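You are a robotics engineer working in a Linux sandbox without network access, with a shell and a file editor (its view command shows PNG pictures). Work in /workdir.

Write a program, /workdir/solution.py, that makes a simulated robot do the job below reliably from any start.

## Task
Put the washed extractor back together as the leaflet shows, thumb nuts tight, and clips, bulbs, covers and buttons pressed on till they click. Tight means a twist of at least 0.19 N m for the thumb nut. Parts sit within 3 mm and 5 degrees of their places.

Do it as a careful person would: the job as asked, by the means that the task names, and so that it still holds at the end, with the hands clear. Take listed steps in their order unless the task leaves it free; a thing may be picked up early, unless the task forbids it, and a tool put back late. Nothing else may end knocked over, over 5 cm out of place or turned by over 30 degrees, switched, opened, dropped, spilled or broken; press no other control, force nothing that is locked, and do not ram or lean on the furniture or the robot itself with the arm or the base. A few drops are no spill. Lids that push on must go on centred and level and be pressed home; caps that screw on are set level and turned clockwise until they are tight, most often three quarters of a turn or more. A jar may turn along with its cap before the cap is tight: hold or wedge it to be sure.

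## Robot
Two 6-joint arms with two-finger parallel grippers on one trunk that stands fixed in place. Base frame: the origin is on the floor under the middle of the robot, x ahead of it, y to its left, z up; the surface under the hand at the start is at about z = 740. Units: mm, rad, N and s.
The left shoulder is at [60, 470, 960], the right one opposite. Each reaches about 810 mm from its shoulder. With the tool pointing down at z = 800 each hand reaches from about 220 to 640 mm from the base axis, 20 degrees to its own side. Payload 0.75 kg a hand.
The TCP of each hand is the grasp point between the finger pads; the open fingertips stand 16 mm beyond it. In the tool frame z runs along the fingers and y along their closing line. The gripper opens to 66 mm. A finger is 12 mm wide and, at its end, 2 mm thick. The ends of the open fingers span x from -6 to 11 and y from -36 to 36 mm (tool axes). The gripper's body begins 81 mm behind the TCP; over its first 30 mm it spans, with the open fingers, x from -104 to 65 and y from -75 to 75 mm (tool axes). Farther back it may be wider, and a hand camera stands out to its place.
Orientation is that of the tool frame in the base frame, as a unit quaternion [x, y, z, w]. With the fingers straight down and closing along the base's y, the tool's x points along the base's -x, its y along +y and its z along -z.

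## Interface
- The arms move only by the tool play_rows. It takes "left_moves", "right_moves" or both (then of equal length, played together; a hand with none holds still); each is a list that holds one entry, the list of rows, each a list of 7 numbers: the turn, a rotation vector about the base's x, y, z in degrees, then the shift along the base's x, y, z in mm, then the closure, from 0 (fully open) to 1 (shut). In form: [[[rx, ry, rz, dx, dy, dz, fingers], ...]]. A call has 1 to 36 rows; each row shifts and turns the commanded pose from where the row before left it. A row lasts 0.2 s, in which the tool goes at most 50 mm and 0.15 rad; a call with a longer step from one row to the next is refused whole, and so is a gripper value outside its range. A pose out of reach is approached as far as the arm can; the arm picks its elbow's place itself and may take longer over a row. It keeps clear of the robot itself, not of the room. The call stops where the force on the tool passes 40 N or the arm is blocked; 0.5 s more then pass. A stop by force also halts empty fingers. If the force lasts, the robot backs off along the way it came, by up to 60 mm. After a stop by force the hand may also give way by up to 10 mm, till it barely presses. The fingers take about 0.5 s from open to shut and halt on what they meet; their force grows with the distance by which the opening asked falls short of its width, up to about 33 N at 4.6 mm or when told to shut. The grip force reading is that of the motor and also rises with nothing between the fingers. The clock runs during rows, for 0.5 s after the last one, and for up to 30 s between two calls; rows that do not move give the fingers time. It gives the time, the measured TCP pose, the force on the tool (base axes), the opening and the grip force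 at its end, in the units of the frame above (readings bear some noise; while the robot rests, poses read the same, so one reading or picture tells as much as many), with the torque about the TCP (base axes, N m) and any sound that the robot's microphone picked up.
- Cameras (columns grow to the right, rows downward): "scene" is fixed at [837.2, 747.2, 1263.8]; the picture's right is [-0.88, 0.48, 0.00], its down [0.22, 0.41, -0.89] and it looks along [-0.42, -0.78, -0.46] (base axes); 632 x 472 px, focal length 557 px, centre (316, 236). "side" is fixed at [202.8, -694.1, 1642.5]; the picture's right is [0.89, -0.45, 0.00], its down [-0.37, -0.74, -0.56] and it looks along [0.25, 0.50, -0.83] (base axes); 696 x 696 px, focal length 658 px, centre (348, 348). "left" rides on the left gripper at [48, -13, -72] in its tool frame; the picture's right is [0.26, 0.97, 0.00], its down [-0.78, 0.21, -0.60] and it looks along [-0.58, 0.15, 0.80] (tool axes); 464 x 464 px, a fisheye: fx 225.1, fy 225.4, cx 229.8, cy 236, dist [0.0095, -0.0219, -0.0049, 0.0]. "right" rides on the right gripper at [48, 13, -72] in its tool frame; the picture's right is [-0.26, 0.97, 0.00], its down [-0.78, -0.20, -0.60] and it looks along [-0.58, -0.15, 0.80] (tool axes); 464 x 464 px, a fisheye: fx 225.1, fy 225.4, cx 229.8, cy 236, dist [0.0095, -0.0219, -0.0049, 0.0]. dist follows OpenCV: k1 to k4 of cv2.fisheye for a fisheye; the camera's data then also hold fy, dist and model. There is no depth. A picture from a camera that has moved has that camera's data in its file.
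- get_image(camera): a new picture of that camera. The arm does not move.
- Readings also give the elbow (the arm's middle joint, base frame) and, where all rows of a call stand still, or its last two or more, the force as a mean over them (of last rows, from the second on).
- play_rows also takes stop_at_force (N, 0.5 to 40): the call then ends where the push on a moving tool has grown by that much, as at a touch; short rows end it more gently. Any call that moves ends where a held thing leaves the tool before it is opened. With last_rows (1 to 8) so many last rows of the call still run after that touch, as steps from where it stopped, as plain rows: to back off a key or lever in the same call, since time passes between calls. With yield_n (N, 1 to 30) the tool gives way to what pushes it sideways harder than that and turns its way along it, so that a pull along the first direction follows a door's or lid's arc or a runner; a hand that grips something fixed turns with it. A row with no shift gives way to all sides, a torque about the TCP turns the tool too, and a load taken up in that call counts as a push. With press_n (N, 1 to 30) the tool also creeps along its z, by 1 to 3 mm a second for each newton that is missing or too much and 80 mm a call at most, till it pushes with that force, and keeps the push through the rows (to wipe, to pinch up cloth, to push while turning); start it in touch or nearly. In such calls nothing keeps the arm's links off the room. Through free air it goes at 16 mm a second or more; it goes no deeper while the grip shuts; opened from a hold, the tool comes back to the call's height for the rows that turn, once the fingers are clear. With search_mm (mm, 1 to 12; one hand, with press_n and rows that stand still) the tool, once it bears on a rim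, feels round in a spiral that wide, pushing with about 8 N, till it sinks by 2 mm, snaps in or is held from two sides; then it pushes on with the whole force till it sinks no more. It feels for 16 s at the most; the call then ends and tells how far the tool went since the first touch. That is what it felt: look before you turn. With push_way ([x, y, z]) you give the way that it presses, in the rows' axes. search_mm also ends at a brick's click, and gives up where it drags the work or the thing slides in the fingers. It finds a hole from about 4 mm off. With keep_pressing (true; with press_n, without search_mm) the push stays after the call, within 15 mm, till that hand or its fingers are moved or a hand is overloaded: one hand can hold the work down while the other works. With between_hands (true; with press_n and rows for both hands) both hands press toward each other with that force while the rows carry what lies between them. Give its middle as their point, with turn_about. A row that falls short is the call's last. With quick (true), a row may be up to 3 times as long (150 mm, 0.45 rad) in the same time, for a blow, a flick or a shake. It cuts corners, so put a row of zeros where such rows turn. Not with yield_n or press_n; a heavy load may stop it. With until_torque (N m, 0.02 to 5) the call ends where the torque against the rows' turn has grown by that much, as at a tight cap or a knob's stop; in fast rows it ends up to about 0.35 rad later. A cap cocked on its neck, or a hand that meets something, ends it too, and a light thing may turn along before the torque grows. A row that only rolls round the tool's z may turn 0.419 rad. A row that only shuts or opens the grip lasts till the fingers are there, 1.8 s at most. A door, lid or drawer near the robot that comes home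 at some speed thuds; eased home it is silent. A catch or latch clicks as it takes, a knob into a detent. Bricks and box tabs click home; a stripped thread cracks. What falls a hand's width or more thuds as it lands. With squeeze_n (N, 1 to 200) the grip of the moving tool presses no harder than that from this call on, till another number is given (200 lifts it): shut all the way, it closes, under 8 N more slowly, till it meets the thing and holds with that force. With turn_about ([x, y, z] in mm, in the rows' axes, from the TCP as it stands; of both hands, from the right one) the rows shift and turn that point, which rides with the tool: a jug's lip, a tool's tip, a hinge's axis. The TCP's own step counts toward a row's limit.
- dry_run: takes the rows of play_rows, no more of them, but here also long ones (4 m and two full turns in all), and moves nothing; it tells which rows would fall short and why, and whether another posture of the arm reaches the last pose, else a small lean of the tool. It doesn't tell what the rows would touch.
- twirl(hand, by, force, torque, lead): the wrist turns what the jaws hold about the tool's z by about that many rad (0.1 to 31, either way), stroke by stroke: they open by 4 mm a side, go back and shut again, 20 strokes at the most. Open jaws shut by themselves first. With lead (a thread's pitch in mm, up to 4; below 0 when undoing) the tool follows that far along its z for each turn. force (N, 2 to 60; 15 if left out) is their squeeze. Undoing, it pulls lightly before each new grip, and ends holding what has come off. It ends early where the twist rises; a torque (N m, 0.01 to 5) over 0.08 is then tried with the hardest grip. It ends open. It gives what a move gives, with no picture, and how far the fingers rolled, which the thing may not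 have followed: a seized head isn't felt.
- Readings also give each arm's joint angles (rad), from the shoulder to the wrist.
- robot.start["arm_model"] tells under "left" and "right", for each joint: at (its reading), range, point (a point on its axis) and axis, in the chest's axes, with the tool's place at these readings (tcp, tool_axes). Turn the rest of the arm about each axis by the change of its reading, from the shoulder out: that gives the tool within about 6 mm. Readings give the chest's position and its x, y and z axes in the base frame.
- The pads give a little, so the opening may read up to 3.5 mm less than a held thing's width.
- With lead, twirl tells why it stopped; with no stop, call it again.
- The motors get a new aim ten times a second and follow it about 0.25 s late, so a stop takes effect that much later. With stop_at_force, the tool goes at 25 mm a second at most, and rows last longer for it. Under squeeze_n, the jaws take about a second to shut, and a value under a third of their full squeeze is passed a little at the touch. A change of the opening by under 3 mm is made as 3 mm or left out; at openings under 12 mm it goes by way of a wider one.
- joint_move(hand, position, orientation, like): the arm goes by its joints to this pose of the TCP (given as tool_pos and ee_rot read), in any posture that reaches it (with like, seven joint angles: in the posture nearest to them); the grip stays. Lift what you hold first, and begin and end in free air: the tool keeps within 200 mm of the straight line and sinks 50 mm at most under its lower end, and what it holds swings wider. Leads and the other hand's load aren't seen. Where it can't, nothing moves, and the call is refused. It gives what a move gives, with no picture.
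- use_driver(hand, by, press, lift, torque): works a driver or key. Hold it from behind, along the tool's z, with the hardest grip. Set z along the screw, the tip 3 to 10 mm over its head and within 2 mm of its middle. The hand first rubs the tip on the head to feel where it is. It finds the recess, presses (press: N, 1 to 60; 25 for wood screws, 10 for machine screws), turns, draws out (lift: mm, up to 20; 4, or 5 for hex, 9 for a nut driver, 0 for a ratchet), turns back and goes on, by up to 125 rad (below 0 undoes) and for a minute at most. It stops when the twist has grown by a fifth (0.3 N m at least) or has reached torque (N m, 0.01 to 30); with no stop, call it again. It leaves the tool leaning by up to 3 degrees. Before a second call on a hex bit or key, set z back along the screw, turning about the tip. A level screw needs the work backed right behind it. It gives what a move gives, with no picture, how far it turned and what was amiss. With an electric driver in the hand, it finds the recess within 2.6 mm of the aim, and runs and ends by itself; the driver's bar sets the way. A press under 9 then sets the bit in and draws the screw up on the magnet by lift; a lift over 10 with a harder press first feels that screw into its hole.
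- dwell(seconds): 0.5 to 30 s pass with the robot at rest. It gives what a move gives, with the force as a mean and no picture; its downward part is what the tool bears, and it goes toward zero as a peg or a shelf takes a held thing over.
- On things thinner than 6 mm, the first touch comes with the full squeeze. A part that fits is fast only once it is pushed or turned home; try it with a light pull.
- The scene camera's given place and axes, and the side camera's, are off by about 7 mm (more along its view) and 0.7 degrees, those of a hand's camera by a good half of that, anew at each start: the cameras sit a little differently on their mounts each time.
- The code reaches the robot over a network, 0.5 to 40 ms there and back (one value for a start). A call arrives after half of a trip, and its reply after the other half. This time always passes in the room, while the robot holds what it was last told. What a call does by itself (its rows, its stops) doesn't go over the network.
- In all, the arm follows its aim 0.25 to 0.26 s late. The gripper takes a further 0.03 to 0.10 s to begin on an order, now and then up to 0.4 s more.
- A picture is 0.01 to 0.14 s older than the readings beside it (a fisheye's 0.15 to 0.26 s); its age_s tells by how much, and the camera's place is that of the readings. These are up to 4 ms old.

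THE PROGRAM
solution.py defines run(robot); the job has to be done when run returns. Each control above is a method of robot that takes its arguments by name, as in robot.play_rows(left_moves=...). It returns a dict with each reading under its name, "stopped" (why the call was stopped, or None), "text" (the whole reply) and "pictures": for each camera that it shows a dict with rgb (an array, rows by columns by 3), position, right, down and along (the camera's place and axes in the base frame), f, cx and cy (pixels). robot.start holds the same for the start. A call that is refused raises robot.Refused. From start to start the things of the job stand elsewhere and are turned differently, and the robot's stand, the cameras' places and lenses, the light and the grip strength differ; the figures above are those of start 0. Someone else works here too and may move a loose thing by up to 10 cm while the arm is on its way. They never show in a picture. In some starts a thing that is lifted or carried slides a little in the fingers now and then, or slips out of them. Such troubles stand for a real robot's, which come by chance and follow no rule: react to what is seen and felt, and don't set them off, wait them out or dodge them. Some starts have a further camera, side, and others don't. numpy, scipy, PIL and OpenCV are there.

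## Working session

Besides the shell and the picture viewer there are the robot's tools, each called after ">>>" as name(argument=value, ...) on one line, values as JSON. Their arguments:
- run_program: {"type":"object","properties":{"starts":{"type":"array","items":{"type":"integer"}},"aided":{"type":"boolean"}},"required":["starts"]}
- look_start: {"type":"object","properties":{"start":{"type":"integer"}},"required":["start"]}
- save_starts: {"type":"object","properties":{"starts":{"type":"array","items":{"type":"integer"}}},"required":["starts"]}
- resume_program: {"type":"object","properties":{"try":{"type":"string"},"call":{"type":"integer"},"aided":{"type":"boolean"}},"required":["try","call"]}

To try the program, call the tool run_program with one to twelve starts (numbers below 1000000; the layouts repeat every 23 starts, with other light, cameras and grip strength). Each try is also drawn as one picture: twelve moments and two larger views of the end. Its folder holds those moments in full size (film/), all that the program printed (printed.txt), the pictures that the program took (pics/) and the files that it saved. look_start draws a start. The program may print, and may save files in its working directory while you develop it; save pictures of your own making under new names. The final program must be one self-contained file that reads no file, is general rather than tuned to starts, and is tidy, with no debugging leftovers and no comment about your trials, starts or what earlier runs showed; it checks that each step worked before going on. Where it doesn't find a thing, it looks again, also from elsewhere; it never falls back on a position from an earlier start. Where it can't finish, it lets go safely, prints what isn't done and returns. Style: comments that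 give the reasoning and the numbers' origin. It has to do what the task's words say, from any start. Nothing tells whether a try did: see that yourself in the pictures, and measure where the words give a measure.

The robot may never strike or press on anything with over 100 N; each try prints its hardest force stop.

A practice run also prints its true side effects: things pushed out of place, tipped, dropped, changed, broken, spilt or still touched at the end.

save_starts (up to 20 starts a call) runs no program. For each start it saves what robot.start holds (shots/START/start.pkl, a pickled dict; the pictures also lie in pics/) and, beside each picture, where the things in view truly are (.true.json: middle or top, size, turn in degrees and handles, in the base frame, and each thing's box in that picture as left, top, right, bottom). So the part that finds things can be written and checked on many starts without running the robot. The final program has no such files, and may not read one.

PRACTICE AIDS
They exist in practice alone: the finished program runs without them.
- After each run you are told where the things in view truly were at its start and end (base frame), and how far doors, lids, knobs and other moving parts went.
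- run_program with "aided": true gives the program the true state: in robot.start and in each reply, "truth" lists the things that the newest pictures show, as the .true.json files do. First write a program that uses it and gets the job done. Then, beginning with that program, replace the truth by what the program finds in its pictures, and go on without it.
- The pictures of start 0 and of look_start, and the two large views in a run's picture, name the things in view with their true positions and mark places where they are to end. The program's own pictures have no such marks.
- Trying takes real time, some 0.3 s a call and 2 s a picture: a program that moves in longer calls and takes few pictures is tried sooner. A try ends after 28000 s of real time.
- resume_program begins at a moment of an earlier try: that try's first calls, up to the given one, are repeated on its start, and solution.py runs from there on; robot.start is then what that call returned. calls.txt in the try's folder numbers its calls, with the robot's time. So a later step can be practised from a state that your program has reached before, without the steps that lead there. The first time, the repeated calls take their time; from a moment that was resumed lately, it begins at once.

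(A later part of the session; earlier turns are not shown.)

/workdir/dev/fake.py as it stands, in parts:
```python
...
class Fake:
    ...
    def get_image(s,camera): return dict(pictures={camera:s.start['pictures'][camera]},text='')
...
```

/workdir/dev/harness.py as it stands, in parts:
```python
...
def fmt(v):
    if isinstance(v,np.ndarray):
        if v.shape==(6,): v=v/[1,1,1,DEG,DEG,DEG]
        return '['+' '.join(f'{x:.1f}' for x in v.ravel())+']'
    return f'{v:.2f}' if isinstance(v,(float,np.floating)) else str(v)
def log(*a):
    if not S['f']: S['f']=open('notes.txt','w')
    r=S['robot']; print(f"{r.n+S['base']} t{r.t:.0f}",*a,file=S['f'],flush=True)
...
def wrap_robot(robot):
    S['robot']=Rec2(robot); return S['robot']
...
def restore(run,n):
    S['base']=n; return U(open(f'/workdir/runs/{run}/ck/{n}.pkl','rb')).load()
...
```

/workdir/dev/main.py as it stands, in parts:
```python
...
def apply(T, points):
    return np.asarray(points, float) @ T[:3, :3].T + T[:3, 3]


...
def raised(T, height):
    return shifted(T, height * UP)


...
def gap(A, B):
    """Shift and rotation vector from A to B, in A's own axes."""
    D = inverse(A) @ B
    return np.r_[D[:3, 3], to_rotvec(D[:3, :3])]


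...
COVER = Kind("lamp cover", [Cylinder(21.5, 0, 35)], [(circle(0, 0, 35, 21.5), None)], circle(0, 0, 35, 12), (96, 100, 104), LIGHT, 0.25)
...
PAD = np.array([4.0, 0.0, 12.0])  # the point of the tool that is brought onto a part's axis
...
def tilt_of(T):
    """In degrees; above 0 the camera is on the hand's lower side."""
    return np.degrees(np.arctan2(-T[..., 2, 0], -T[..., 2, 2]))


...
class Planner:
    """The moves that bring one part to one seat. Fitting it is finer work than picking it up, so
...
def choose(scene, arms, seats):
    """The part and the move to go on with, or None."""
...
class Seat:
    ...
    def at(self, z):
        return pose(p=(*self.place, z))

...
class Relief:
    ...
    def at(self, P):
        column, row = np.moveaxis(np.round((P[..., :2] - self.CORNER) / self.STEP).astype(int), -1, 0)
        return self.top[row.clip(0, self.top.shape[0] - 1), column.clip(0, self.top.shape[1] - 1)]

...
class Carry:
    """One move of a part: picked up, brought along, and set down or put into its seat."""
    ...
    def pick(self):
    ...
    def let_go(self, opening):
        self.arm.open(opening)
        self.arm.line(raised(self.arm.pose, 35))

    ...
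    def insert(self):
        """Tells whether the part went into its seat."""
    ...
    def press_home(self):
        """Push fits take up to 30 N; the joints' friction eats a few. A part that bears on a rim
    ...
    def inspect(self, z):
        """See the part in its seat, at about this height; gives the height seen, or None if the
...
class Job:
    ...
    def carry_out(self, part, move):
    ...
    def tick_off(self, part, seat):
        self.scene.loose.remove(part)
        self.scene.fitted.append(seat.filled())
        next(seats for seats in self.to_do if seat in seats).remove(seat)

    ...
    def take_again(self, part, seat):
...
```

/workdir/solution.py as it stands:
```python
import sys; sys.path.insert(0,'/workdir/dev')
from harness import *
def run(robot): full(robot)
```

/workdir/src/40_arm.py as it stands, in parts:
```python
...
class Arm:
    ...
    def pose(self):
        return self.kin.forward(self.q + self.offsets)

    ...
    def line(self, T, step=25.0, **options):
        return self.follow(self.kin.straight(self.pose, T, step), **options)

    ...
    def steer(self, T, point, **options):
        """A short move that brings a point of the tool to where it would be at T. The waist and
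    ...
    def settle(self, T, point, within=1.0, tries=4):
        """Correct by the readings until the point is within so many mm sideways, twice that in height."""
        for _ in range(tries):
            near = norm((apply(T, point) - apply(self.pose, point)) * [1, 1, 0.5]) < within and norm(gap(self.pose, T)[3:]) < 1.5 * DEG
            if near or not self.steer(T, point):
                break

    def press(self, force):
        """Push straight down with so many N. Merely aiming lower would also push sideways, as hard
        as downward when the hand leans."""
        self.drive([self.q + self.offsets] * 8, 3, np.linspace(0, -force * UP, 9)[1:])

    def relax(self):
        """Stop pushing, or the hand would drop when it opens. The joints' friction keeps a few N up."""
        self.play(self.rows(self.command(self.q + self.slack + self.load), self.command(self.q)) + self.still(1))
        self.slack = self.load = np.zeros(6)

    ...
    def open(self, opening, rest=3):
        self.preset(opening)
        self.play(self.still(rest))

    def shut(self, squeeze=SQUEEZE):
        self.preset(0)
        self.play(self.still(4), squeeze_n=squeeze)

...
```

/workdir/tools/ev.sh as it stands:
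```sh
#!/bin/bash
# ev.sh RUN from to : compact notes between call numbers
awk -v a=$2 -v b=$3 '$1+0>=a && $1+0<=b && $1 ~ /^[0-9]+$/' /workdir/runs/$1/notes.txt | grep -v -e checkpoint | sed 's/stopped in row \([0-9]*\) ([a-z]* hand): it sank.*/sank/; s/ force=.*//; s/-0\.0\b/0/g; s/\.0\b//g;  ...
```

```bash
cd /workdir && bash tools/ev.sh 024_start146 1259 1365 | grep -v "body sup\|sight\|lower" | cut -c1-170; grep -n "SLIDE\|slid off" runs/024_start146/notes.txt | cut -c1-200; sed -n 1,140p src/72_planner.py
```

```text
1261 > the right: [0, 0.1, 0]
1262 r searched at=[0.6 0.2 -2.4]
1263 r pressed by=20 at=[0.7 0.1 -2.6] F=[0.7 -5 25] w=40.70
1264 r pressed by=27 at=[0.9 -0.1 -2.7] F=[1.3 -4 35.7] w=40.70
1266 > the right: [0.5, 0.7, 0.2]
1268 r pressed by=33 at=[0.9 0.4 -3.2] F=[-0.9 -5.4 32.5] w=40.70
1269 r relaxed at=[0.4 0 -3.1] F=[-0.1 -2.5 0]
1273 r inspect lamp cover at=[0.2 0.9 -0.7] want=1.00 sup=0.47 n=149 true=
1273 r AGAIN tilt=-0.10
1276 r inspect lamp cover at=[-0.3 1.6 -5.3] want=1.00 sup=0.81 n=122 true=
1279 r grip off=[0.2 -0.2 -0.3 0.1 0.2 0.1] missed=0.36 width=40.70 want=43
1289 r offered at=[0.1 -0.1 8.8] bias=[0 0 0]
1292 > the right: [0.3, 0.4, -0.1]
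1293 r searched at=[0.9 0 -3.8]
1294 r pressed by=20 at=[0.9 -0.3 -4.1] F=[3.7 -0.2 24.4] w=40.70
1295 r pressed by=27 at=[0.7 -0.7 -4.3] F=[0.3 -1.5 32.9] w=40.70
1297 > the right: [0.1, 0.4, 0]
1299 r pressed by=33 at=[0.5 -1.4 -4.6] F=[0.1 0.9 36.9] w=40.70
1300 r relaxed at=[0.4 -1.3 -4.6] F=[1.6 3.5 0.2]
1304 r inspect lamp cover at=[-0.5 -0.2 -3] want=1.00 sup=0.70 n=122 true=
1304 r AGAIN tilt=0.06
1307 r inspect lamp cover at=[-0.3 -1.5 -3.8] want=1.00 sup=0.76 n=124 true=
1310 r grip off=[0.3 -1 0.7 0.2 0.1 -0.1] missed=0.78 width=40.70 want=43
1321 r offered at=[-0.3 0.2 8.7] bias=[0 0 0]
1334 r offered at=[-0.3 0.2 8.4] bias=[0 0 0]
1337 > the right: [0.4, 0.6, -0.1]
1338 r searched at=[-0.6 0.3 -1.3]
1339 r pressed by=20 at=[-0.4 0.3 -1.4] F=[0.3 -3.6 25.4] w=40.70
1340 r pressed by=27 at=[-0.7 0.1 -2.4] F=[-1.4 -6.1 33.7] w=40.90
1342 > the right: [0.3, 0.4, 0]
1344 r pressed by=33 at=[-0.6 0.2 -2.6] F=[-1.8 -7.4 36.6] w=40.90
1345 r relaxed at=[-0.8 0.3 -2.6] F=[1.1 -3.1 1.3]
1349 r inspect lamp cover at=[-0.3 0.3 -3.2] want=1.00 sup=0.72 n=124 true=
1349 FAILED the lamp cover doesn't get fast
1349 l MOVE grease cup at=[523.1 464.5 739.7] tilts=[0 0] cost=140.56 to=[320 70 740]
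1353 l find grease cup merit=1.00 moved=[-0.2 0.1 0.4 0 -0.1 0.2]
1356 l find grease cup merit=0.85 moved=[-0.3 -0.2 0.8 0 0 -0.2]
1358 l grip off=[-0.4 -0.3 1.7 0 0.7 -0.4] missed=1.39 width=32.60 want=33
1365 l rest off=[-1.2 1.7 -1.7 -0.1 -0.1 -0.1] lean=[-0.2 3.7 -0.1]
369:790 t1264 - SLIDE  shift=[-38.6 -10.4 0.0]
802:1556 t2463 - SLIDE  shift=[30.9 15.4 -0.0]
# ----------------------------------------------------------------------------------------------
# Planning: which arm takes a part, with which grip, and where it is set down on the way
# ----------------------------------------------------------------------------------------------

class Scene:
    """All that is known to stand on the table. Fitted parts have their poses in the body's frame."""

    def __init__(self, body, leaflet, ground, loose):
        self.body, self.leaflet, self.ground = body, leaflet, ground
        self.loose, self.fitted = loose, []

    def parts(self, skip=None):
        return ([(p.kind, p.pose) for p in self.loose if p is not skip]
                + [(p.kind, self.body @ p.pose) for p in self.fitted if p is not skip])

    def missing(self):
        counts = {kind: count - sum(k is kind for k, _ in self.parts()) for kind, count in COUNTS.items()}
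        return {kind: count for kind, count in counts.items() if count > 0}

    def covers(self, skip=None):
        """What can hide the body from a camera."""
        return [(kind.solids, T) for kind, T in self.parts(skip)]

    def things(self, skip=None):
        """What can hide a part from a camera."""
        return [(BODY, self.body), (LEAFLET, self.leaflet)] + self.covers(skip)

    def floor(self, P):
        """The height of the flat surface under each point; NaN where none is known."""
        own = apply(inverse(self.body), P * [1, 1, 0]) * [1, 1, 0]
        off = BODY[0].beside(own)
        return np.where(off > 2, self.ground.floor_at(P), np.where((off < -2) & (distance(OPENINGS, own) > 1), self.body[2, 3], np.nan))

    def flat_spots(self):
        """Places on the table, the trays and the body, there also right over the wells."""
        P = np.vstack([apply(self.body, np.c_[WELLS, (0, 0)]), level_grid((250, -600), (740, 600), 0, 10).reshape(-1, 3)])
        P[:, 2] = np.where(BODY[0].beside(apply(inverse(self.body), P)) < 0, self.body[2, 3], self.ground.floor_at(P))
        return P[np.isfinite(P[:, 2])]

    def bears(self, kind, spot, yaw):
        """Whether the part would stand firm there; a large one may bridge an opening of the body."""
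        if kind.radius < 40:
            reach = 0.6 * kind.radius + 8 + 14 * (kind is BULB)  # a bulb may topple
            return bool(np.all(self.floor(spot + spread_out(reach, reach / 3, *np.eye(3)[:2])) == spot[2]))
        rim = 0.94 * kind.rims[kind.rims[:, 2] == 0, :3] @ rot_z(yaw).T
        rim = rim[self.floor(spot + rim) == spot[2]]
        return len(rim) > 0 and (rim @ circle(0, 0, 0, 1)[:, :3].T).max(0).min() > 15

    def obstacles(self, skip=None, more=()):
        return Obstacles([(BODY, HOLES, self.body), (FITTINGS, [], self.body), (LEAFLET, [], self.leaflet), (ROBOT_BASE, [], pose())]
                         + [([TRAY], [TRAY_HOLLOW], T) for T in self.ground.trays] + [(STAND, [], pose(p=spot)) for spot in self.ground.stands]
                         + [(kind.solids, HOLLOWS.get(kind, []), T) for kind, T in (*self.parts(skip), *more)])


class Move:
    """One arm picks a part up and brings it to a goal: its seat, or a resting place on the way."""

    def __init__(self, arm, pick, place, goal, seat=None):
        self.arm, self.pick, self.place, self.goal, self.seat = arm, pick, place, goal, seat
        self.cost = pick.cost + place.cost


def match(arm, picks, places, goal):
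    """The cheapest move with the same hold at both ends, or None."""
    best, bounds = None, {key: picks.bound[key] + places.bound[key] for key in picks.bound if key in places.bound}
    for key in sorted(bounds, key=bounds.get):
        if bounds[key] < cost_of(best) and picks.best(key) and places.best(key):
            best = cheapest([best, Move(arm, picks.best(key), places.best(key), goal)])
    return best


@functools.cache
def footprint(kind):
    """Points all over a standing part's foot, close enough that no stud fits between them."""
    P = spread_out(kind.radius, 5, *np.eye(3)[:2])
    return np.vstack([P[np.min([solid.beside(P) for solid in kind.solids], 0) < 0], kind.rims[::2, :3]])


class Planner:
    """The moves that bring one part to one seat. Fitting it is finer work than picking it up, so
    the hand's posture counts double there. A lying part is stood up first."""
    DETOUR = 60  # what it costs to set a part down on the way

    def __init__(self, scene, arms, part, seat):
        self.scene, self.arms, self.part, self.kind, self.seat = scene, arms, part, part.kind, seat
        self.goal = scene.body @ seat.at(seat.depth)
        self.picks = {arm: Options(arm, self.kind, part.pose, scene.obstacles(), picking=True) for arm in arms}
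        self.places = self.options_at(self.goal, lifts=seat.lifts, weight=2)
        self.direct = None if is_lying(part.pose) else self.match(self.picks, self.places, self.goal)
        if self.direct:
            self.direct.seat = seat
        self.estimate = min(cost_of(self.direct), easiest(self.picks) + easiest(self.places) + self.DETOUR + 40)
        if is_lying(part.pose):  # it had better stay with the arm that is to fit it
            self.estimate = min(self.estimate, *(cost_of(self.picks[arm].easiest()) + cost_of(self.places[arm].easiest()) for arm in arms))

    def options_at(self, T, **how):
        obstacles = self.scene.obstacles(self.part, [(self.kind, T)])
        return {arm: Options(arm, self.kind, T, obstacles, **how) for arm in self.arms}

    def match(self, picks, places, goal):
        return cheapest(match(arm, picks[arm], places[arm], goal) for arm in self.arms)

    def move(self):
        """The first move, or None."""
        return self.direct if cost_of(self.direct) <= self.estimate else cheapest([self.direct, self.relayed()])

    def resting_places(self, upright, avoid):
        """Poses in which the part can wait, the likeliest to serve first."""
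        kind, scene, out = self.kind, self.scene, []
        givers, takers = ([arm for arm in self.arms if cost_of(options[arm].easiest()) < easiest(options) + 60] for options in (self.picks, self.places))
        if not takers or not givers:
            return
        spots, obstacles = scene.flat_spots(), scene.obstacles(self.part)
        if avoid or is_lying(self.part.pose):
            spots = spots[(spots[:, 2] < TABLE + 10) & (distance(BODY, apply(inverse(scene.body), spots)) > 30)]
        for solids, T in avoid:
            spots = spots[distance(solids, apply(inverse(T), spots)) > kind.radius + 30]
        far = sum(np.min([np.maximum(np.hypot(*(spots - arm.kin.shoulder)[:, :2].T), 540) for arm in arms], 0) ** 3
                  for arms in ((givers, takers) if upright else (givers,)))
        far = far + 2e4 * np.hypot(*(spots - self.goal[:3, 3])[:, :2].T) + 3e6 * np.maximum(scene.ground.front + 50 - spots[:, 0], 0)
        turns = range(0, 180, 15) if kind.period else (0,) if upright else range(0, 360, 45)
        for spot in spots[np.argsort(far)[:2500]]:
            if any(norm(spot - taken) < (22 if upright and kind is not BULB else 45) for taken in out):
                continue
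            for yaw in np.array(turns) * DEG + yaw_of(scene.body):
                T = pose(rot_z(yaw), spot) if upright else lying(kind, spot, yaw, spot[2])
                P = apply(T, footprint(kind))
                P[:, 2] = np.maximum(P[:, 2], spot[2] + 6)
                if scene.bears(kind, spot, yaw) and obstacles.room(P, 5.5) >= 0:
                    out.append(spot)
                    yield T

    def onward(self, T, there, anywhere):
        """What the rest of the way costs from a resting place, given the grips there."""
        if is_lying(T):
            upright = pose(p=apply(T, (self.kind.radius, 0, self.kind.height / 2)))
            return cost_of(self.match(there, self.options_at(upright), upright)) + 2 * self.DETOUR
        anywhere = anywhere or easiest(there) < easiest(self.picks) - 40
        further = easiest(there) + easiest(self.places) + 3 * self.DETOUR if anywhere else np.inf
```

```bash
cd /workdir && cat dev/rec.py; sed -n 140,295p src/72_planner.py; sed -n 1,210p src/70_plan.py
```

```text
import pickle,time,numpy as np
class Rec:
    """logging proxy: replies (without pixels) go to log.pkl, one pickle per call"""
    def __init__(s,robot,echo=False):
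        s.r=robot; s.start=robot.start; s.Refused=robot.Refused; s.f=open('log.pkl','wb'); s.n=0; s.echo=echo; s.truth=robot.start.get('truth'); s.t=0; s.tag=''
        pickle.dump(('start',{},robot.start,''),s.f)
    def __getattr__(s,name):
        def call(**kw):
            r=getattr(s.r,name)(**kw); s.n+=1; s.t=r.get('time_s',s.t)
            if r.get('truth'): s.truth=r['truth']
            pickle.dump((name,kw,{k:v for k,v in r.items() if k!="text" or name!="get_image"},s.tag),s.f); s.f.flush()
            if name!='get_image':
                ex=[l for l in r['text'].split('\n') if not l.startswith(('time_s','left_','right_','chest','left joints','right joints'))]
                if ex and s.echo: print(f'   [{s.n} {name} t={s.t}]',' | '.join(ex))
            return r
        return call
def load(d):
    f=open(f'/workdir/runs/{d}/log.pkl','rb'); o=[]
    while True:
        try: o.append(pickle.load(f))
        except EOFError: return o
class Replay:
    """gives the logged replies in order, whatever is asked"""
    def __init__(s,run):
        s.L=load(run); s.start=s.L[0][2]; s.i=0; s.Refused=RuntimeError; s.tag=''
    def __getattr__(s,name):
        def call(**kw):
            s.i+=1
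            while s.L[s.i][0]!=name: s.i+=1
            return s.L[s.i][2]
        return call
    def things(s):
        out={}
        for n,kw,r,t in s.L[:s.i+1]:
            for t in r.get('truth') or []: out[(t['name'],tuple(t['centre']))]=t
        return list(out.values())
        further = easiest(there) + easiest(self.places) + 3 * self.DETOUR if anywhere else np.inf
        return min(cost_of(self.match(there, self.places, self.goal)), further)

    def relayed(self, avoid=()):
        """The move to the best resting place, which keeps clear of some things to avoid; or None.
        One more move has to bring the part home, unless it is stood up, put out of the way or
        brought within easier reach."""
        best, lies = None, is_lying(self.part.pose)
        can_stand = not lies or any(picks.best(key) for picks in self.picks.values() for key in STEEP if key in picks.bound)
        for upright in [True] * can_stand + [False] * lies:
            served = 0
            for T in itertools.islice(self.resting_places(upright, avoid), 200):
                there = self.options_at(T)
                onward = self.onward(T, there, lies or avoid)
                first = onward < np.inf and self.match(self.picks, there, T)
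                if first:
                    first.cost += onward + self.DETOUR
                    best, served = cheapest([best, first]), served + 1
                    if served > 15:
                        break
        return best


def share_out(scene, arms, seats):
    """The ways to share like parts out among their seats, each a list of plans; the cheapest first."""
    parts = [part for part in scene.loose if part.kind is seats[0].kind]
    plans, count = {(part, seat): Planner(scene, arms, part, seat) for part in parts for seat in seats}, min(len(parts), len(seats))
    shares = [sorted((plans[pair] for pair in zip(some, order)), key=lambda plan: plan.estimate)
              for some in itertools.permutations(parts, count) for order in itertools.combinations(seats, count)]
    return sorted(shares, key=lambda share: sum(min(plan.estimate, 999) for plan in share))


def choose(scene, arms, seats):
    """The part and the move to go on with, or None."""
    def toll(share):
        first, second = share
        trial = copy.copy(scene)
        trial.loose, trial.fitted = [p for p in scene.loose if p is not first.part], scene.fitted + [first.seat.filled()]
        return min(cost_of(first.move), 999) + min(cost_of(Planner(trial, arms, second.part, second.seat).move), 999)

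    shares = share_out(scene, arms, seats)
    if seats[0].kind.radius > 40 and len(shares[0]) > 1:  # places to set a filter down are few, and the other one's well is among them
        shares.sort(key=toll)
    return next(((plan.part, plan.move) for share in shares for plan in share if plan.move), None)


def put_aside(scene, arms, part, avoid):
    """The move that takes a part away from some things, or None."""
    seat = min((seat for seats in STEPS for seat in seats if seat.kind is part.kind), key=lambda seat: norm(apply(scene.body, (*seat.place, 0)) - part.middle))
    return Planner(scene, arms, part, seat).relayed(avoid)


def make_room(scene, arms, seats, limit):
    """A small part and the move that puts it aside, if without such parts in the way these seats
    could be filled for less than the limit; or None."""
    trial = copy.copy(scene)
    trial.loose = [p for p in scene.loose if p.kind is seats[0].kind or p.kind.radius > 25]
    chosen = choose(trial, arms, seats)
    if chosen:
        part, move = chosen
        needed = np.vstack([apply(move.goal, footprint(part.kind))] + [apply(g.tool, hand_cloud(g.opening)[0]) for g in (move.pick, move.place)])
        blockers = [p for p in scene.loose if p not in trial.loose and distance(p.kind.solids, apply(inverse(p.pose), needed)).min() < 10]
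        for blocker in blockers if move.cost + Planner.DETOUR * len(blockers) < limit else ():
            aside = put_aside(scene, arms, blocker, [([Cylinder(70, -99, 99)], T) for T in (part.pose, move.goal, move.pick.tool @ pose(p=-100 * UP))])
            if aside:
                return blocker, aside
    return None


def grip_in_place(scene, arms, kind, seat, shift=None):
    """The easiest grip on a part in its seat, as a move that goes nowhere; or None. If the body is
    to be slid by it, it has to serve all along the way."""
    moves, T = [], scene.body @ seat.at(seat.depth)
    for arm in arms:
        options = Options(arm, kind, T, scene.obstacles(None, [(kind, T)]))
        for grip in (grip for some in options.by_key.values() for grip in some if shift is not None):
            way = shift / norm(shift)
            lever = abs(np.cross(T[:3, 3] - arm.kin.shoulder, way)[2])  # the waist stalls at 20 N on about 500 mm
            sideways = norm(np.cross(grip.tool[:3, 1], way))  # friction alone then holds the knob
            grip.cost = max(grip.cost, *strain(arm, np.array(lane(grip.tool, shift)))) + 1.5 * max(0, lever - 450) + 50 * sideways ** 2
        options.rank()
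        grip = options.easiest()
        moves += [Move(arm, grip, grip, T, seat)] if cost_of(grip) < np.inf else []
    return cheapest(moves)


def lane(T, shift):
    """The poses of a thing as it is slid along."""
    return [shifted(T, share * shift) for share in np.linspace(0, 1, int(norm(shift) / 15) + 2)[1:]]


def in_lane(parts, body, shift):
    """The parts that the body would run into, or come so near that the hand couldn't get at them."""
    def hindered(part):
        now, *later = (distance(BODY, apply(inverse(T) @ part.pose, part.kind.rims[:, :3])).min() for T in (body, *lane(body, shift)))
        return min(later) < 12 or later[-1] < min(45, now - 15)

    return list(filter(hindered, parts))


def way_to_pull(scene, arms, steps):
    """How far and which way to pull the body toward the robot, so that far seats come nearer and
    the hand gets at what lies behind it; None if the steps to come gain little by that."""
    plans = [plan for seats in steps if seats for plan in share_out(scene, arms, seats)[0]]
    hard = [plan for plan in plans if max(easiest(plan.picks), easiest(plan.places)) > 115]  # at the very end of the reach, or hemmed in

    def burden(trial):
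        """A nut counts double: it has to be turned down as well."""
        return sum(min((Planner(trial, arms, plan.part, plan.seat) if plan.part in trial.loose else plan).estimate, 500) * (1 + (plan.kind is NUT)) for plan in hard)

    def leeway(T):
        return min((TRAY.beside(apply(inverse(tray) @ T, TOP_EDGES[:, :3])).min() for tray in scene.ground.trays), default=99)

    best, found = burden(scene) - 25, None
    for length, heading in itertools.product(range(30, 106, 15), np.arange(150, 211, 7.5) * DEG):
        shift = (length + 10) * toward(heading)  # the pull may end short
        poses, trial = lane(scene.body, shift), copy.copy(scene)
        blockers = in_lane(scene.loose, scene.body, shift)
        trial.body, trial.loose = shifted(scene.body, length * toward(heading)), [p for p in scene.loose if p not in blockers]
        cost = 0.4 * length + 10 * len(blockers) + 2 * max(0, 20 - min(map(leeway, poses)))
        off_table = apply(poses[-1], BODY[0].rim(0)[:, :3])[:, 0].min() < max(225, scene.ground.front - 40)
        if cost < best and not off_table and min(map(leeway, poses)) > min(3, leeway(scene.body) - 2):
            cost += burden(trial)
            if cost < best:
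                best, found = cost, shift
    return found


class Sweep:
    """The headings (degrees) between which an arm can turn a nut with one tilt of the hand."""
    OPENING = 36
    PLUMB = 1.08  # at this tilt the wrist stands over the nut, so that the last joint alone turns

    def __init__(self, arm, tilt, headings, cost):
        self.arm, self.tilt, self.high, self.low = arm, tilt, headings[-1], headings[0]
        self.cost = cost + 3000 / (self.high - self.low)  # short strokes are many strokes


def sweeps(arm, tilt, ends, obstacles):
    """Every stretch of headings over which the hand can hold a nut at both ends of its way."""
    bearing, (points, wanted), run = arm.kin.bearing(ends[0][:3, 3]) / DEG, hand_cloud(Sweep.OPENING), []
    for heading in bearing + np.arange(-120, 121, 7.5):
        tools = np.array([pose(rot_z(heading * DEG), T[:3, 3]) @ grasp(NUT, 0, tilt) for T in ends])
        costs = strain(arm, tools)
        if max(costs) == np.inf or obstacles.room(apply(tools[-1], points), 0.7 * wanted) < 0:
            run = []
            continue
        run.append((heading, max(costs)))
        for first in range(len(run) - 4):
            yield Sweep(arm, tilt, [h for h, _ in run[first:]], max(cost for _, cost in run[first:]))


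def best_sweep(scene, arms, nut, seat):
    ends, obstacles = [scene.body @ seat.at(z) for z in (seat.rest, seat.depth)], scene.obstacles(nut)
    return cheapest(sweep for arm in arms for tilt in (Sweep.PLUMB, *TILTS) if tilt > 0 for sweep in sweeps(arm, tilt, ends, obstacles))

# ----------------------------------------------------------------------------------------------
# Grips, and the room that they need
# ----------------------------------------------------------------------------------------------

TILTS = (0, 8, 15, 21, 27, 32, 36, 40, 44, 48, 52, -10, -20, -28, -35)
STEEP = (40, 44, 48, 52, 56, 60, -40, -45)  # a lying part is stood up by leaning the hand the other way
BULB_GRIP = 18.5  # the pads' middle over its foot
ALL_ROUND = range(0, 360, 15)
# How a standing part is gripped: the lowest fingertip's height over its foot, and the width
# between the pads for each heading of the hand in the part's frame.
TAB = {90: 8, 270: 8, 0: 39, 180: 39}
GRIPS = {kind: (tip, width if isinstance(width, dict) else dict.fromkeys(ALL_ROUND, width)) for kind, tip, width in (
    (IMPELLER, 7, 22), (GUARD, 8, 22), (CHARCOAL, 12, TAB), (GREASE, 10, {90: 8, 270: 8, 0: 44, 180: 44}), (CUP, 22, {0: 33, 180: 33}),
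    (NUT, 4, 24.6), (CLIP, 8, 15.6), (BULB, 14, 16), (COVER, 15, 43), *((b, 7, 20) for b in BUTTONS.values()))}
HOLLOWS = {IMPELLER: [Cylinder(41, 3, 99)]}
ROBOT_BASE = [Box(180, 700, 0, 880)]  # the hand is kept out of this by the arm's own control


def edge_points(corners, pairs, step):
    return np.vstack([np.linspace(corners[a], corners[b], int(norm(corners[a] - corners[b]) / step) + 2) for a, b in pairs])


def box_points(low, high, step):
    axes = [np.linspace(a, b, int((b - a) / step) + 2) for a, b in zip(low, high)]
    return np.stack(np.meshgrid(*axes), -1).reshape(-1, 3)


# A finger is a wedge. The side that its own camera can't see is as thick as the other one.
FAR_SIDE = np.array([(-0.8, 0, 16), (-0.8, 2, 16), (-23, 5, -30), (-22, 20, -30), (-31, 9, -62), (-31, 24, -62)])
FINGER_POINTS = np.vstack([edge_points(BLADE, ((0, 1), (2, 3), (1, 6), (2, 5), (5, 8)), 6), KNUCKLE,
                           edge_points(FAR_SIDE, ((0, 2), (1, 3), (2, 3), (2, 4), (3, 5)), 6)])
# The gripper's body fills its given bounds only as a cross: the rail, a housing, the camera.
HAND_POINTS = np.vstack([box_points((-24, -75, -111), (24, 75, -77), 14), box_points((-104, -24, -130), (-45, 24, -91), 14),
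                         *(np.linspace((x, -25, z), (x, 25, z), 7) for x, z in ((45, -75), (56, -68), (66, -77), (58, -90)))])


@functools.cache
def hand_cloud(opening):
    """Points on the gripper, and the room that each should have: more the farther it is from the tips."""
    points = np.vstack([*both_fingers(FINGER_POINTS, opening), HAND_POINTS])
    return points, 1.5 + 0.04 * np.linalg.norm(points - [4, 0, 16], axis=1).clip(0, 100) * (points[:, 2] < 8)


def tilt_of(T):
    """In degrees; above 0 the camera is on the hand's lower side."""
    return np.degrees(np.arctan2(-T[..., 2, 0], -T[..., 2, 2]))


@functools.cache
def grasp(kind, heading, tilt):
    """The tool's pose in the frame of a standing part."""
    R = tool_axes(heading * DEG, tilt * DEG)
    drop = -((BLADE[:2] - PAD) @ R[2]).min()
    return pose(R, (GRIPS[kind][0] + drop if kind is not BULB else BULB_GRIP) * UP - R @ PAD)


@dataclasses.dataclass
class Grip:
    """A tool pose on a part. Two grips have the same key if the part sits alike in the fingers.
    Askew, the pads turn the part as they close; lift is how far over its place it is let go."""
    key: object
    tool: np.ndarray
    width: float
    cost: float = 0.0
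    askew: float = 0.0
    lift: float = 0.0
    opening: float = None


@functools.cache
def standing_grips(kind, lifts):
    """Every way to have a standing part in the hand, in its frame."""
    out = []
    for (heading, width), lift in itertools.product(GRIPS[kind][1].items(), lifts):
        ends = kind in (CHARCOAL, GREASE) and heading % 180 == 0  # a tab's ends give a poor hold on its turn
        for tilt in TILTS if kind is not BULB else {*TILTS, *STEEP}:
            out.append(Grip((tilt, heading % 180) if kind.period else tilt, raised(grasp(kind, heading, tilt), lift), width, 12 * ends + lift, lift=lift))
    return out


@functools.cache
def lying_grips(kind, picking):
    """Every way to have a lying part in the hand, in a level frame at its foot with x toward its
    top. Only a square hold by its sides serves to stand it up; any other can bring it nearer."""
    def grip(key, heading, tilt, along, width, askew):
        R = tool_axes((heading + askew) * DEG, tilt * DEG)
        return Grip(key, pose(R, (along, 0, 0) - R @ PAD), width, 1.5 * abs(askew) + 15 * (width > 2 * kind.radius), askew * DEG)

    out, along = [], BULB_GRIP * kind.height / BULB.height
    for askew in (0, 15, -15, 30, -30, 45, -45) if picking else (0,):
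        for heading, tilt in itertools.product((0, 180), TILTS):
            out.append(grip((tilt, heading), heading, tilt, along, 2 * kind.radius, askew))
            out += [grip((tilt, heading + 90), heading + 90, tilt, kind.height / 2, kind.height, askew)] if abs(askew) < 20 else []
        out += [grip(key, 180 * (key < 0), key - 90 * np.sign(key), along, 2 * kind.radius, askew) for key in STEEP if abs(askew) < 20]
    return out


class Obstacles:
    """Things for the hand to keep clear of: each its solids, the hollows in them and its pose."""

    def __init__(self, things):
        self.things = [(solids, hollows, inverse(T)) for solids, hollows, T in things]
        corners = [apply(T, bounds(tuple(solids))) for solids, _, T in things]
        self.low, self.high = np.array([c.min(0) for c in corners]), np.array([c.max(0) for c in corners])

    def room(self, P, wanted, cap=0.0):
        """How much more room than wanted the tightest of the points has, up to a cap; any value
        below zero if it has less."""
        wanted, columns = np.broadcast_to(wanted, len(P)), np.ascontiguousarray(P.T)
        least = min(cap, 3 * (columns[2] - TABLE - wanted).min() + 2)
        low, high = self.low - wanted.max() - cap, self.high + wanted.max() + cap
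        for i in np.flatnonzero(((low < columns.max(1)) & (high > columns.min(1))).all(1)):
            near = ((columns > low[i, :, None]) & (columns < high[i, :, None])).all(0)
            if least >= 0 and near.any():
                solids, hollows, back = self.things[i]
                inside = apply(back, P[near])
                d = distance(solids, inside)
                least = min(least, ((np.maximum(d, -distance(hollows, inside)) if hollows else d) - wanted[near]).min())
        return least


@functools.cache
def bounds(solids):
    """The corners of a box round some solids."""
    P = np.vstack([s.rim(z)[:, :3] for s in solids for z in (s.low, s.high)])
    return np.array(list(itertools.product(*zip(P.min(0), P.max(0)))))


def strain(arm, tools):
    """What each of a stack of tool poses costs by the arm's posture, also 25 mm higher, and by what
    went wrong near it; infinite if it can't be taken."""
    spare = np.minimum(arm.kin.spare(tools), arm.kin.spare(pose(p=25 * UP) @ tools))
    q, tilt = arm.kin.solve(tools).T / DEG, tilt_of(tools)
    grazing = np.maximum(0, tilt - 27) + 2 * np.maximum(0, tilt - 40)  # the camera then sees the work nearly edge on
    roll = np.degrees(np.arcsin(abs(tools[..., 2, 1])))  # on a part that leans
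    cramped = 0.1 * np.maximum(0, q[2] - 120) * np.maximum(0, abs(q[3]) - 60)  # a folded arm with its hand to the side nears the trunk
    cost = (abs(tilt) + roll + grazing + cramped + 0.6 * np.maximum(0, 40 - spare) + 6 * np.maximum(0, 10 - spare) + 0.04 * abs(q[5])
            + 0.05 * abs(q[3]) + 0.5 * np.maximum(0, 28 - q[4]))
    for failed in arm.failed:
        cost += 60 * (np.linalg.norm((tools - failed) * [64, 64, 64, 1], axis=(1, 2)) < 35)  # 35 mm or 22 degrees
    return np.where(spare < 0, np.inf, cost)


def tightness(obstacles, grip):
    """What a grip costs by what stands round it and over it, and the opening to come and go with."""
    width = grip.width / np.cos(grip.askew) + 14 * abs(np.tan(grip.askew))
    for play, share, cost in ((14, 1.0, 0), (8, 0.4, 60)):  # with a poorer margin where it has to be
        opening = min(FULL_OPENING, round(width + play))
        points, wanted = hand_cloud(opening)
        least = obstacles.room(apply(grip.tool, points), share * wanted, 8)
        if least >= 0:
            least = obstacles.room(apply(raised(grip.tool, 30), points), share * wanted, least)
        if least >= 0:
            return cost + 3 * (8 - least), opening
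    return np.inf, None


class Options:
    """An arm's grips on a part at one pose, by key. The costly check for room is made on demand."""

    def __init__(self, arm, kind, T, obstacles, picking=False, lifts=(0,), weight=1.0):
        self.obstacles, self.by_key, self.checked = obstacles, {}, {}
        if is_lying(T):
            grips, T = lying_grips(kind, picking), pose(rot_z(np.arctan2(T[1, 2], T[0, 2])), T[:3, 3])
        else:
            grips = standing_grips(kind, lifts)
        tools = T @ np.array([grip.tool for grip in grips])
        for grip, tool, cost in zip(grips, tools, strain(arm, tools)):
            if cost < np.inf:
                self.by_key.setdefault(grip.key, []).append(dataclasses.replace(grip, tool=tool, cost=weight * (grip.cost + cost)))
        self.rank()

    def rank(self):
        for some in self.by_key.values():
            some.sort(key=lambda grip: grip.cost)
        self.bound = {key: some[0].cost for key, some in self.by_key.items()}

    def best(self, key):
        if key not in self.checked:
            best = None
            for grip in self.by_key[key]:
                if best and grip.cost >= best.cost:
                    break
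                more, grip.opening = tightness(self.obstacles, grip)
                grip.cost += more
                best = cheapest([best, grip]) if grip.opening else best
            self.checked[key] = best
        return self.checked[key]

    def easiest(self):
        best = None
        for key in sorted(self.bound, key=self.bound.get):
            if not best or self.bound[key] < best.cost:
                best = cheapest([best, self.best(key)])
        return best


def cheapest(things):
    return min(filter(None, things), key=lambda thing: thing.cost, default=None)


def cost_of(thing):
    return thing.cost if thing else np.inf


def easiest(options):
    """The cost of the easiest of all arms' grips."""
    return cost_of(cheapest(own.easiest() for own in options.values()))
```

```bash
cd /workdir && cat > dev/exp_cover.py <<'EOF'
import sys; sys.path.insert(0,'/workdir/dev')
from harness import *
def run(robot):
    robot=wrap_robot(robot); job=restore('024_start146',1163); sc=job.scene
    seats=job.to_do[8]
    part,move=choose(sc,job.arms,seats); arm=move.arm; seat=move.seat
    log('seat',seat.place)
    c=Carry(job,part,move); c.pick(); log('in',c.insert())
    arm.press(25)
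    for cam in ('scene','side','right'):
        try: robot.get_image(camera=cam)
        except Exception as e: log(cam,e)
    arm.relax(); c.let_go(move.place.opening); c.inspect(1); log('clicked',c.clicked)
    if not c.clicked:
        arm.shut(10)
        T=pose(move.place.tool[:3,:3]); top=apply(c.body,(*seat.place,36))
        tool=pose(T[:3,:3],top-T[:3,:3]@[4,0,16])
        arm.line(raised(tool,15)); arm.settle(raised(tool,15),PAD); arm.steer(raised(tool,1),PAD); arm.steer(raised(tool,-1),PAD)
        for f in (20,30,36):
            arm.press(f); log('top press',f,fmt(arm.force),fmt(gap(tool,arm.pose)),arm.sounds)
            if c.clicked: break
        for cam in ('scene','right'): robot.get_image(camera=cam)
        arm.relax(); arm.line(raised(arm.pose,40)); arm.open(57)
    log('clicked',c.clicked)
    if c.clicked: return
    part.pose=sc.body@seat.at(1)
    other=[s for s in seats if s is not seat][0]
    m=Planner(sc,job.arms,part,other).move
    log('to other',m.arm.name,m.seat and m.seat.place)
    c=Carry(job,part,m); c.pick(); log('in',c.insert()); c.press_home(); c.let_go(m.place.opening); c.inspect(1); log('clicked at other',c.clicked)
    job.tick_off(part,other)
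    for _ in range(3):
        part,m=choose(sc,job.arms,seats)
        if not m.seat: job.carry_out(part,m); continue
        log('cover1',m.arm.name,tilt_of(m.place.tool))
        c=Carry(job,part,m); c.pick(); log('in',c.insert()); c.press_home(); c.let_go(m.place.opening); c.inspect(1); log('cover1 clicked',c.clicked); break
EOF
cp dev/exp_cover.py solution.py
```

```text
(no output)
```

>>> resume_program(try="024_start146", call=1163, aided=true)

```text
start 146: the program crashed; ended at 1855 s after 50 calls; force stops 1, the hardest at 40 N; side effects: none; picture: runs/025_start146/film.png
truly, at the start (base frame, mm): countertop extractor middle [455.0, -64.0, 773.0], turned 6.0 degrees; fan impeller middle [440.0, 350.0, 758.0], turned -14.0 degrees; fan guard middle [387.0, -422.0, 754.0], turned -90.0 degrees; charcoal filter middle [570.0, 350.0, 755.0], turned -90.0 degrees; grease filter middle [570.0, 235.0, 755.0], turned -90.0 degrees; charcoal filter middle [570.0, -310.0, 755.0], turned -90.0 degrees; grease filter middle [570.0, -425.0, 755.0], turned -90.0 degrees; grease cup middle [519.0, 465.0, 756.0], turned -159.0 degrees; thumb nut middle [480.0, 232.0, 751.0], turned -16.0 degrees; thumb nut middle [470.0, -335.0, 751.0], turned -90.0 degrees; thumb nut middle [314.0, -340.0, 751.0], turned -90.0 degrees; filter clip middle [344.0, 123.0, 749.0], turned -162.0 degrees; plug-in bulb middle [307.0, 471.0, 748.0], turned -142.0 degrees; lamp cover middle [424.0, 114.0, 757.0], turned -79.0 degrees; filter clip middle [580.0, -530.0, 749.0], turned -73.0 degrees; plug-in bulb middle [262.0, -244.0, 748.0], turned 89.0 degrees
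truly, at the end (base frame, mm): countertop extractor middle [419.0, -83.0, 773.0], turned 8.0 degrees; fan impeller middle [414.0, -52.0, 770.0], turned -4.0 degrees; fan guard middle [415.0, -51.0, 802.0], turned 7.0 degrees; charcoal filter middle [297.0, -66.0, 771.0], turned 8.0 degrees; grease filter middle [295.0, -67.0, 796.0], turned -173.0 degrees; grease filter middle [535.0, -36.0, 796.0], turned 8.0 degrees; grease cup middle [519.0, 465.0, 756.0], turned -159.0 degrees; thumb nut middle [406.0, 13.0, 803.0], turned -64.0 degrees; thumb nut middle [415.0, -52.0, 781.0], turned -77.0 degrees; thumb nut middle [424.0, -116.0, 803.0], turned -34.0 degrees; filter clip middle [542.0, -100.0, 802.0], turned 176.0 degrees; plug-in bulb middle [577.0, -145.0, 807.0], turned 6.0 degrees; lamp cover middle [424.0, 114.0, 757.0], turned -79.0 degrees; filter clip middle [305.0, -132.0, 802.0], turned -19.0 degrees; plug-in bulb middle [284.0, -185.0, 807.0], turned 95.0 degrees; lamp cover middle [283.0, -185.0, 809.0], turned -131.0 degrees
Traceback (most recent call last):
  File "solution.py", line 30, in run
    c=Carry(job,part,m); c.pick(); log('in',c.insert()); c.press_home(); c.let_go(m.place.opening); c.inspect(1); log('clicked at other',c.clicked)
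                         ~~~~~~^^
  File "/workdir/dev/main.py", line 2011, in pick
    self.find(12)
    ~~~~~~~~~^^^^
  File "/workdir/dev/main.py", line 2001, in find
    self.job.lose(part, part.middle, "isn't where it was")
    ~~~~~~~~~~~~~^^^^^^^^^^^^^^^^^^^^^^^^^^^^^^^^^^^^^^^^^
  File "/workdir/dev/main.py", line 2457, in lose
    raise Setback(f"the {part.kind.name} {how}")
main.Setback: the lamp cover isn't where it was
```

```bash
cd /workdir && cat runs/025_start146/notes.txt | cut -c1-220; ls runs/025_start146/pics | tail -20
```

```text
1163 t0 seat [-148.   -82.7]
1166 t1785 r find lamp cover merit=0.97 moved=[0.2 0.5 0.6 0.2 -0.1 0.0]
1169 t1787 r find lamp cover merit=0.91 moved=[0.1 0.0 1.0 0.2 -0.2 -0.0]
1174 t1793 r grip  off=[1.4 -0.4 0.3 0.1 1.2 0.3] missed=2.07 width=41.80 want=43
1178 t1797 r sight lamp cover held=0.81 slid=[1.3 -0.2 -1.5 0.1 -0.5 0.0] w=41.80
1178 t1797 - body  sup=0.97 n=200 off=[-0.3 1.4 -0.1 0.3 0.0 0.1]
1181 t1800 r sight lamp cover held=0.67 slid=[0.4 -0.1 -0.8 0.6 -0.2 0.0] w=41.80
1181 t1800 - body  sup=0.97 n=183 off=[0.1 0.9 0.2 0.4 -0.1 0.0]
1183 t1802 r offered  at=[-0.4 0.0 8.9] bias=[0.0 0.0 0.0]
1184 t1803 r lower  at=[0.7 -0.5 5.9]
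1185 t1804 r lower  at=[2.0 0.7 2.7]
1186 t1806 r lower  at=[0.1 -0.5 -0.3]
1187 t1822    > the right: [0.5, 0.2, -0.5]
1188 t1824 r searched  at=[0.3 -0.8 -0.6]
1188 t1824 in True
1197 t1831 - body  sup=0.97 n=275 off=[0.1 0.4 -0.1 0.3 0.0 -0.0]
1197 t1831 r inspect lamp cover at=[0.1 1.3 -2.9] want=1.00 sup=0.72 n=123 true=[283,-185,809] y-131 t0
1197 t1831 clicked False
1203 t1843 top press 20 [-1.2 0.2 24.2] [0.9 -0.1 0.6 0.3 0.0 -0.3] 
1204 t1845 top press 30 [-3.1 -3.1 33.0] [0.9 -0.2 0.6 0.2 0.2 -0.5] 
1205 t1848 top press 36 [-2.7 -3.3 38.9] [0.9 -0.3 0.7 0.1 0.3 -0.8] 
1210 t1852 clicked False
1210 t1852 to other right [148.  -82.7]
1213 t1855 r find lamp cover merit=0.18 moved=[3.2 -10.8 -0.2 0.2 -0.0 -0.0]
1233_right.json
1233_right.png
1242_right.json
1242_right.png
1245_right.json
1245_right.png
1254_scene.json
1254_scene.png
1255_side.json
1255_side.png
1256_right.json
1256_right.png
1261_right.json
1261_right.png
1270_scene.json
1270_scene.png
1271_right.json
1271_right.png
1277_right.json
1277_right.png
```

```bash
cd /workdir && cat > dev/exp_cover.py <<'EOF'
import sys; sys.path.insert(0,'/workdir/dev')
from harness import *
def covers(robot,tag):
    robot.get_image(camera='scene'); log(tag,[(t['centre'],t.get('yaw')) for t in robot.truth if 'cover' in t['name']])
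def run(robot):
    robot=wrap_robot(robot); job=restore('024_start146',1163); sc=job.scene
    seats=job.to_do[8]
    part,move=choose(sc,job.arms,seats); arm=move.arm; seat=move.seat
    log('seat',seat.place)
    c=Carry(job,part,move); c.pick(); log('in',c.insert())
    c.let_go(move.place.opening); c.inspect(1); log('unpressed; clicked',c.clicked)
    part.pose=sc.body@seat.at(1)
    c=job.take_again(part,seat); c.arm.press(25); c.arm.relax(); c.let_go(move.place.opening); c.inspect(1); log('pressed; clicked',c.clicked)
    first=part; job.tick_off(part,seat)
    for _ in range(3):
        part,m=choose(sc,job.arms,seats)
        if not m.seat: job.carry_out(part,m); covers(robot,'relayed'); continue
        log('cover1',m.arm.name,tilt_of(m.place.tool),m.seat.place)
        c=Carry(job,part,m); c.pick(); log('in',c.insert()); c.press_home(); c.let_go(m.place.opening); c.inspect(1); log('cover1 clicked',c.clicked); job.tick_off(part,m.seat); break
    covers(robot,'both in')
    sc.fitted=[p for p in sc.fitted if not (p.kind is COVER and p.pose[0,3]<0)]; sc.loose.append(first)
    c=job.take_again(first,seat); c.press_home(); c.let_go(move.place.opening); c.inspect(1); log('pressed again; clicked',c.clicked)
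    if not c.clicked:
        c=job.take_again(first,seat); log('in',c.insert()); c.press_home(); c.let_go(move.place.opening); c.inspect(1); log('put in again; clicked',c.clicked)
    covers(robot,'end')
EOF
cp dev/exp_cover.py solution.py
```

```text
(no output)
```

>>> resume_program(try="024_start146", call=1163, aided=true)

```text
start 146: the program ran to its end; ended at 2037 s after 135 calls; force stops 1, the hardest at 40 N; side effects: none; picture: runs/026_start146/film.png
truly, at the start (base frame, mm): countertop extractor middle [455.0, -64.0, 773.0], turned 6.0 degrees; fan impeller middle [440.0, 350.0, 758.0], turned -14.0 degrees; fan guard middle [387.0, -422.0, 754.0], turned -90.0 degrees; charcoal filter middle [570.0, 350.0, 755.0], turned -90.0 degrees; grease filter middle [570.0, 235.0, 755.0], turned -90.0 degrees; charcoal filter middle [570.0, -310.0, 755.0], turned -90.0 degrees; grease filter middle [570.0, -425.0, 755.0], turned -90.0 degrees; grease cup middle [519.0, 465.0, 756.0], turned -159.0 degrees; thumb nut middle [480.0, 232.0, 751.0], turned -16.0 degrees; thumb nut middle [470.0, -335.0, 751.0], turned -90.0 degrees; thumb nut middle [314.0, -340.0, 751.0], turned -90.0 degrees; filter clip middle [344.0, 123.0, 749.0], turned -162.0 degrees; plug-in bulb middle [307.0, 471.0, 748.0], turned -142.0 degrees; lamp cover middle [424.0, 114.0, 757.0], turned -79.0 degrees; filter clip middle [580.0, -530.0, 749.0], turned -73.0 degrees; plug-in bulb middle [262.0, -244.0, 748.0], turned 89.0 degrees
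truly, at the end (base frame, mm): countertop extractor middle [419.0, -83.0, 773.0], turned 8.0 degrees; fan impeller middle [414.0, -52.0, 770.0], turned -4.0 degrees; fan guard middle [415.0, -51.0, 802.0], turned 7.0 degrees; grease filter middle [295.0, -67.0, 796.0], turned -173.0 degrees; grease filter middle [535.0, -36.0, 796.0], turned 8.0 degrees; grease cup middle [519.0, 465.0, 756.0], turned -159.0 degrees; thumb nut middle [406.0, 13.0, 803.0], turned -64.0 degrees; thumb nut middle [415.0, -52.0, 781.0], turned -77.0 degrees; thumb nut middle [423.0, -116.0, 803.0], turned -34.0 degrees; filter clip middle [542.0, -100.0, 802.0], turned 176.0 degrees; plug-in bulb middle [577.0, -146.0, 807.0], turned 6.0 degrees; lamp cover middle [576.0, -146.0, 809.0], turned -93.0 degrees; filter clip middle [304.0, -132.0, 802.0], turned -19.0 degrees; plug-in bulb middle [283.0, -185.0, 807.0], turned 95.0 degrees; lamp cover middle [283.0, -185.0, 809.0], turned -131.0 degrees; yellow button cap middle [415.0, 260.0, 753.0], turned -90.0 degrees
```

```bash
cd /workdir; grep -v "body  sup\| lower \|sight" runs/026_start146/notes.txt | cut -c1-200
```

```text
1163 t0 seat [-148.   -82.7]
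1166 t1785 r find lamp cover merit=0.99 moved=[0.3 0.3 0.6 0.1 -0.1 -0.0]
1169 t1787 r find lamp cover merit=0.87 moved=[-0.2 -0.1 1.2 0.2 -0.2 0.0]
1171 t1790 r grip  off=[-0.4 -0.7 0.3 0.3 0.4 -0.2] missed=0.74 width=41.80 want=43
1179 t1798 r offered  at=[0.1 -0.0 8.2] bias=[0.0 0.0 0.0]
1182 t1818    > the right: [0.0, 0.1, -1.9]
1183 t1819 r searched  at=[0.3 -0.7 -0.2]
1183 t1819 in True
1187 t1823 r inspect lamp cover at=[1.3 -0.1 -2.5] want=1.00 sup=0.60 n=125 true=[284,-185,809] y-130 t0
1187 t1823 unpressed; clicked False
1187 t1823 r AGAIN  tilt=-0.06
1190 t1825 r inspect lamp cover at=[0.7 1.5 -1.4] want=1.00 sup=0.66 n=147 true=[284,-185,809] y-130 t0
1194 t1830 r grip  off=[-0.3 -0.2 0.5 0.7 0.1 -0.5] missed=0.41 width=41.80 want=43
1200 t1837 r inspect lamp cover at=[0.1 0.9 -1.3] want=1.00 sup=0.60 n=143 true=[283,-185,809] y-131 t0
1200 t1837 pressed; clicked False
1200 t1837 cover1 right 31.965807252630924 [148.  -82.7]
1203 t1842 r find lamp cover merit=0.81 moved=[0.9 0.6 -0.9 0.1 -0.1 -0.0]
1206 t1844 r find lamp cover merit=0.56 moved=[0.1 0.4 0.7 0.2 -0.2 0.0]
1211 t1850 r grip  off=[-2.1 0.3 0.2 -0.2 -0.4 -0.3] missed=1.41 width=41.60 want=43
1225 t1865 r offered  at=[-0.5 0.8 9.6] bias=[0.0 0.0 0.0]
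1229 t1886    > the right: [0.2, -0.8, -1.9]
1230 t1888 r searched  at=[1.0 -0.4 -1.5]
1234 t1890 in True
1235 t1893 r pressed  by=20 at=[4.4 1.0 -1.7] F=[-7.9 -5.3 27.0] w=41.40
1236 t1896 r pressed  by=27 at=[4.4 0.8 -3.8] F=[-3.8 -1.4 31.8] w=41.20
1238 t1914    > the right: [0.7, 0.8, -0.6]
1240 t1919    > stopped in row 11 (right hand): the force on the tool passed its limit at 40 N (the readings are from after the stop)
1240 t1919 r pressed  by=33 at=[4.2 0.8 -4.3] F=[-1.8 -2.3 1.4] w=41.00
1241 t1920 r relaxed  at=[4.2 0.8 -4.3] F=[-2.5 -1.2 -0.1]
1245 t1923 r inspect lamp cover at=[1.4 1.2 -2.7] want=1.00 sup=0.69 n=120 true=[576,-146,809] y-93 t0
1245 t1923 cover1 clicked False
1246 t1923 both in [([576.0, -146.0, 809.0], -93.0), ([283.0, -185.0, 809.0], -131.0)]
1246 t1923 r AGAIN  tilt=-0.12
1249 t1928 r inspect lamp cover at=[-0.7 0.6 -3.9] want=1.00 sup=0.76 n=124 true=[283,-185,809] y-131 t0
1255 t1934 r grip  off=[-0.6 -0.9 -0.2 -0.1 0.1 -0.2] missed=0.69 width=41.80 want=43
1256 t1937 r pressed  by=20 at=[0.9 -0.1 0.8] F=[-1.2 -1.5 24.4] w=41.80
1257 t1940 r pressed  by=27 at=[0.9 -0.3 0.7] F=[-0.5 -1.9 30.4] w=41.80
1259 t1958    > the right: [0.7, 0.1, -0.2]
1261 t1962 r pressed  by=33 at=[2.3 0.6 -0.8] F=[1.1 1.0 31.7] w=41.80
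1262 t1963 r relaxed  at=[2.2 0.7 -0.9] F=[0.4 2.4 5.7]
1266 t1967 r inspect lamp cover at=[0.2 0.7 -4.3] want=1.00 sup=0.81 n=123 true=[284,-185,809] y-130 t0
1266 t1967 pressed again; clicked False
1266 t1967 r AGAIN  tilt=-0.06
1269 t1971 r inspect lamp cover at=[0.8 1.1 -0.7] want=1.00 sup=0.70 n=151 true=[284,-185,809] y-130 t0
1272 t1975 r grip  off=[0.8 -0.0 0.4 0.4 -0.2 0.2] missed=0.73 width=41.80 want=43
1279 t1982 r offered  at=[0.1 0.4 8.8] bias=[0.0 0.0 0.0]
1283 t2002    > the right: [-1.9, -2.1, -3.6]
1284 t2003 r searched  at=[-0.6 -0.9 -0.3]
1286 t2004 in True
1287 t2007 r pressed  by=20 at=[0.1 -0.1 -0.7] F=[0.6 -6.8 28.1] w=41.80
1288 t2010 r pressed  by=27 at=[0.2 -0.2 -1.0] F=[1.5 -4.6 31.8] w=41.80
1290 t2028    > the right: [0.0, 0.0, -0.2]
1292 t2032 r pressed  by=33 at=[-0.2 -0.2 -3.1] F=[3.2 1.2 31.7] w=41.80
1293 t2033 r relaxed  at=[-0.3 -0.2 -3.2] F=[2.9 2.6 0.4]
1297 t2037 r inspect lamp cover at=[0.2 1.1 -2.8] want=1.00 sup=0.60 n=123 true=[283,-185,809] y-131 t0
1297 t2037 put in again; clicked False
1298 t2037 end [([576.0, -146.0, 809.0], -93.0), ([283.0, -185.0, 809.0], -131.0)]
```

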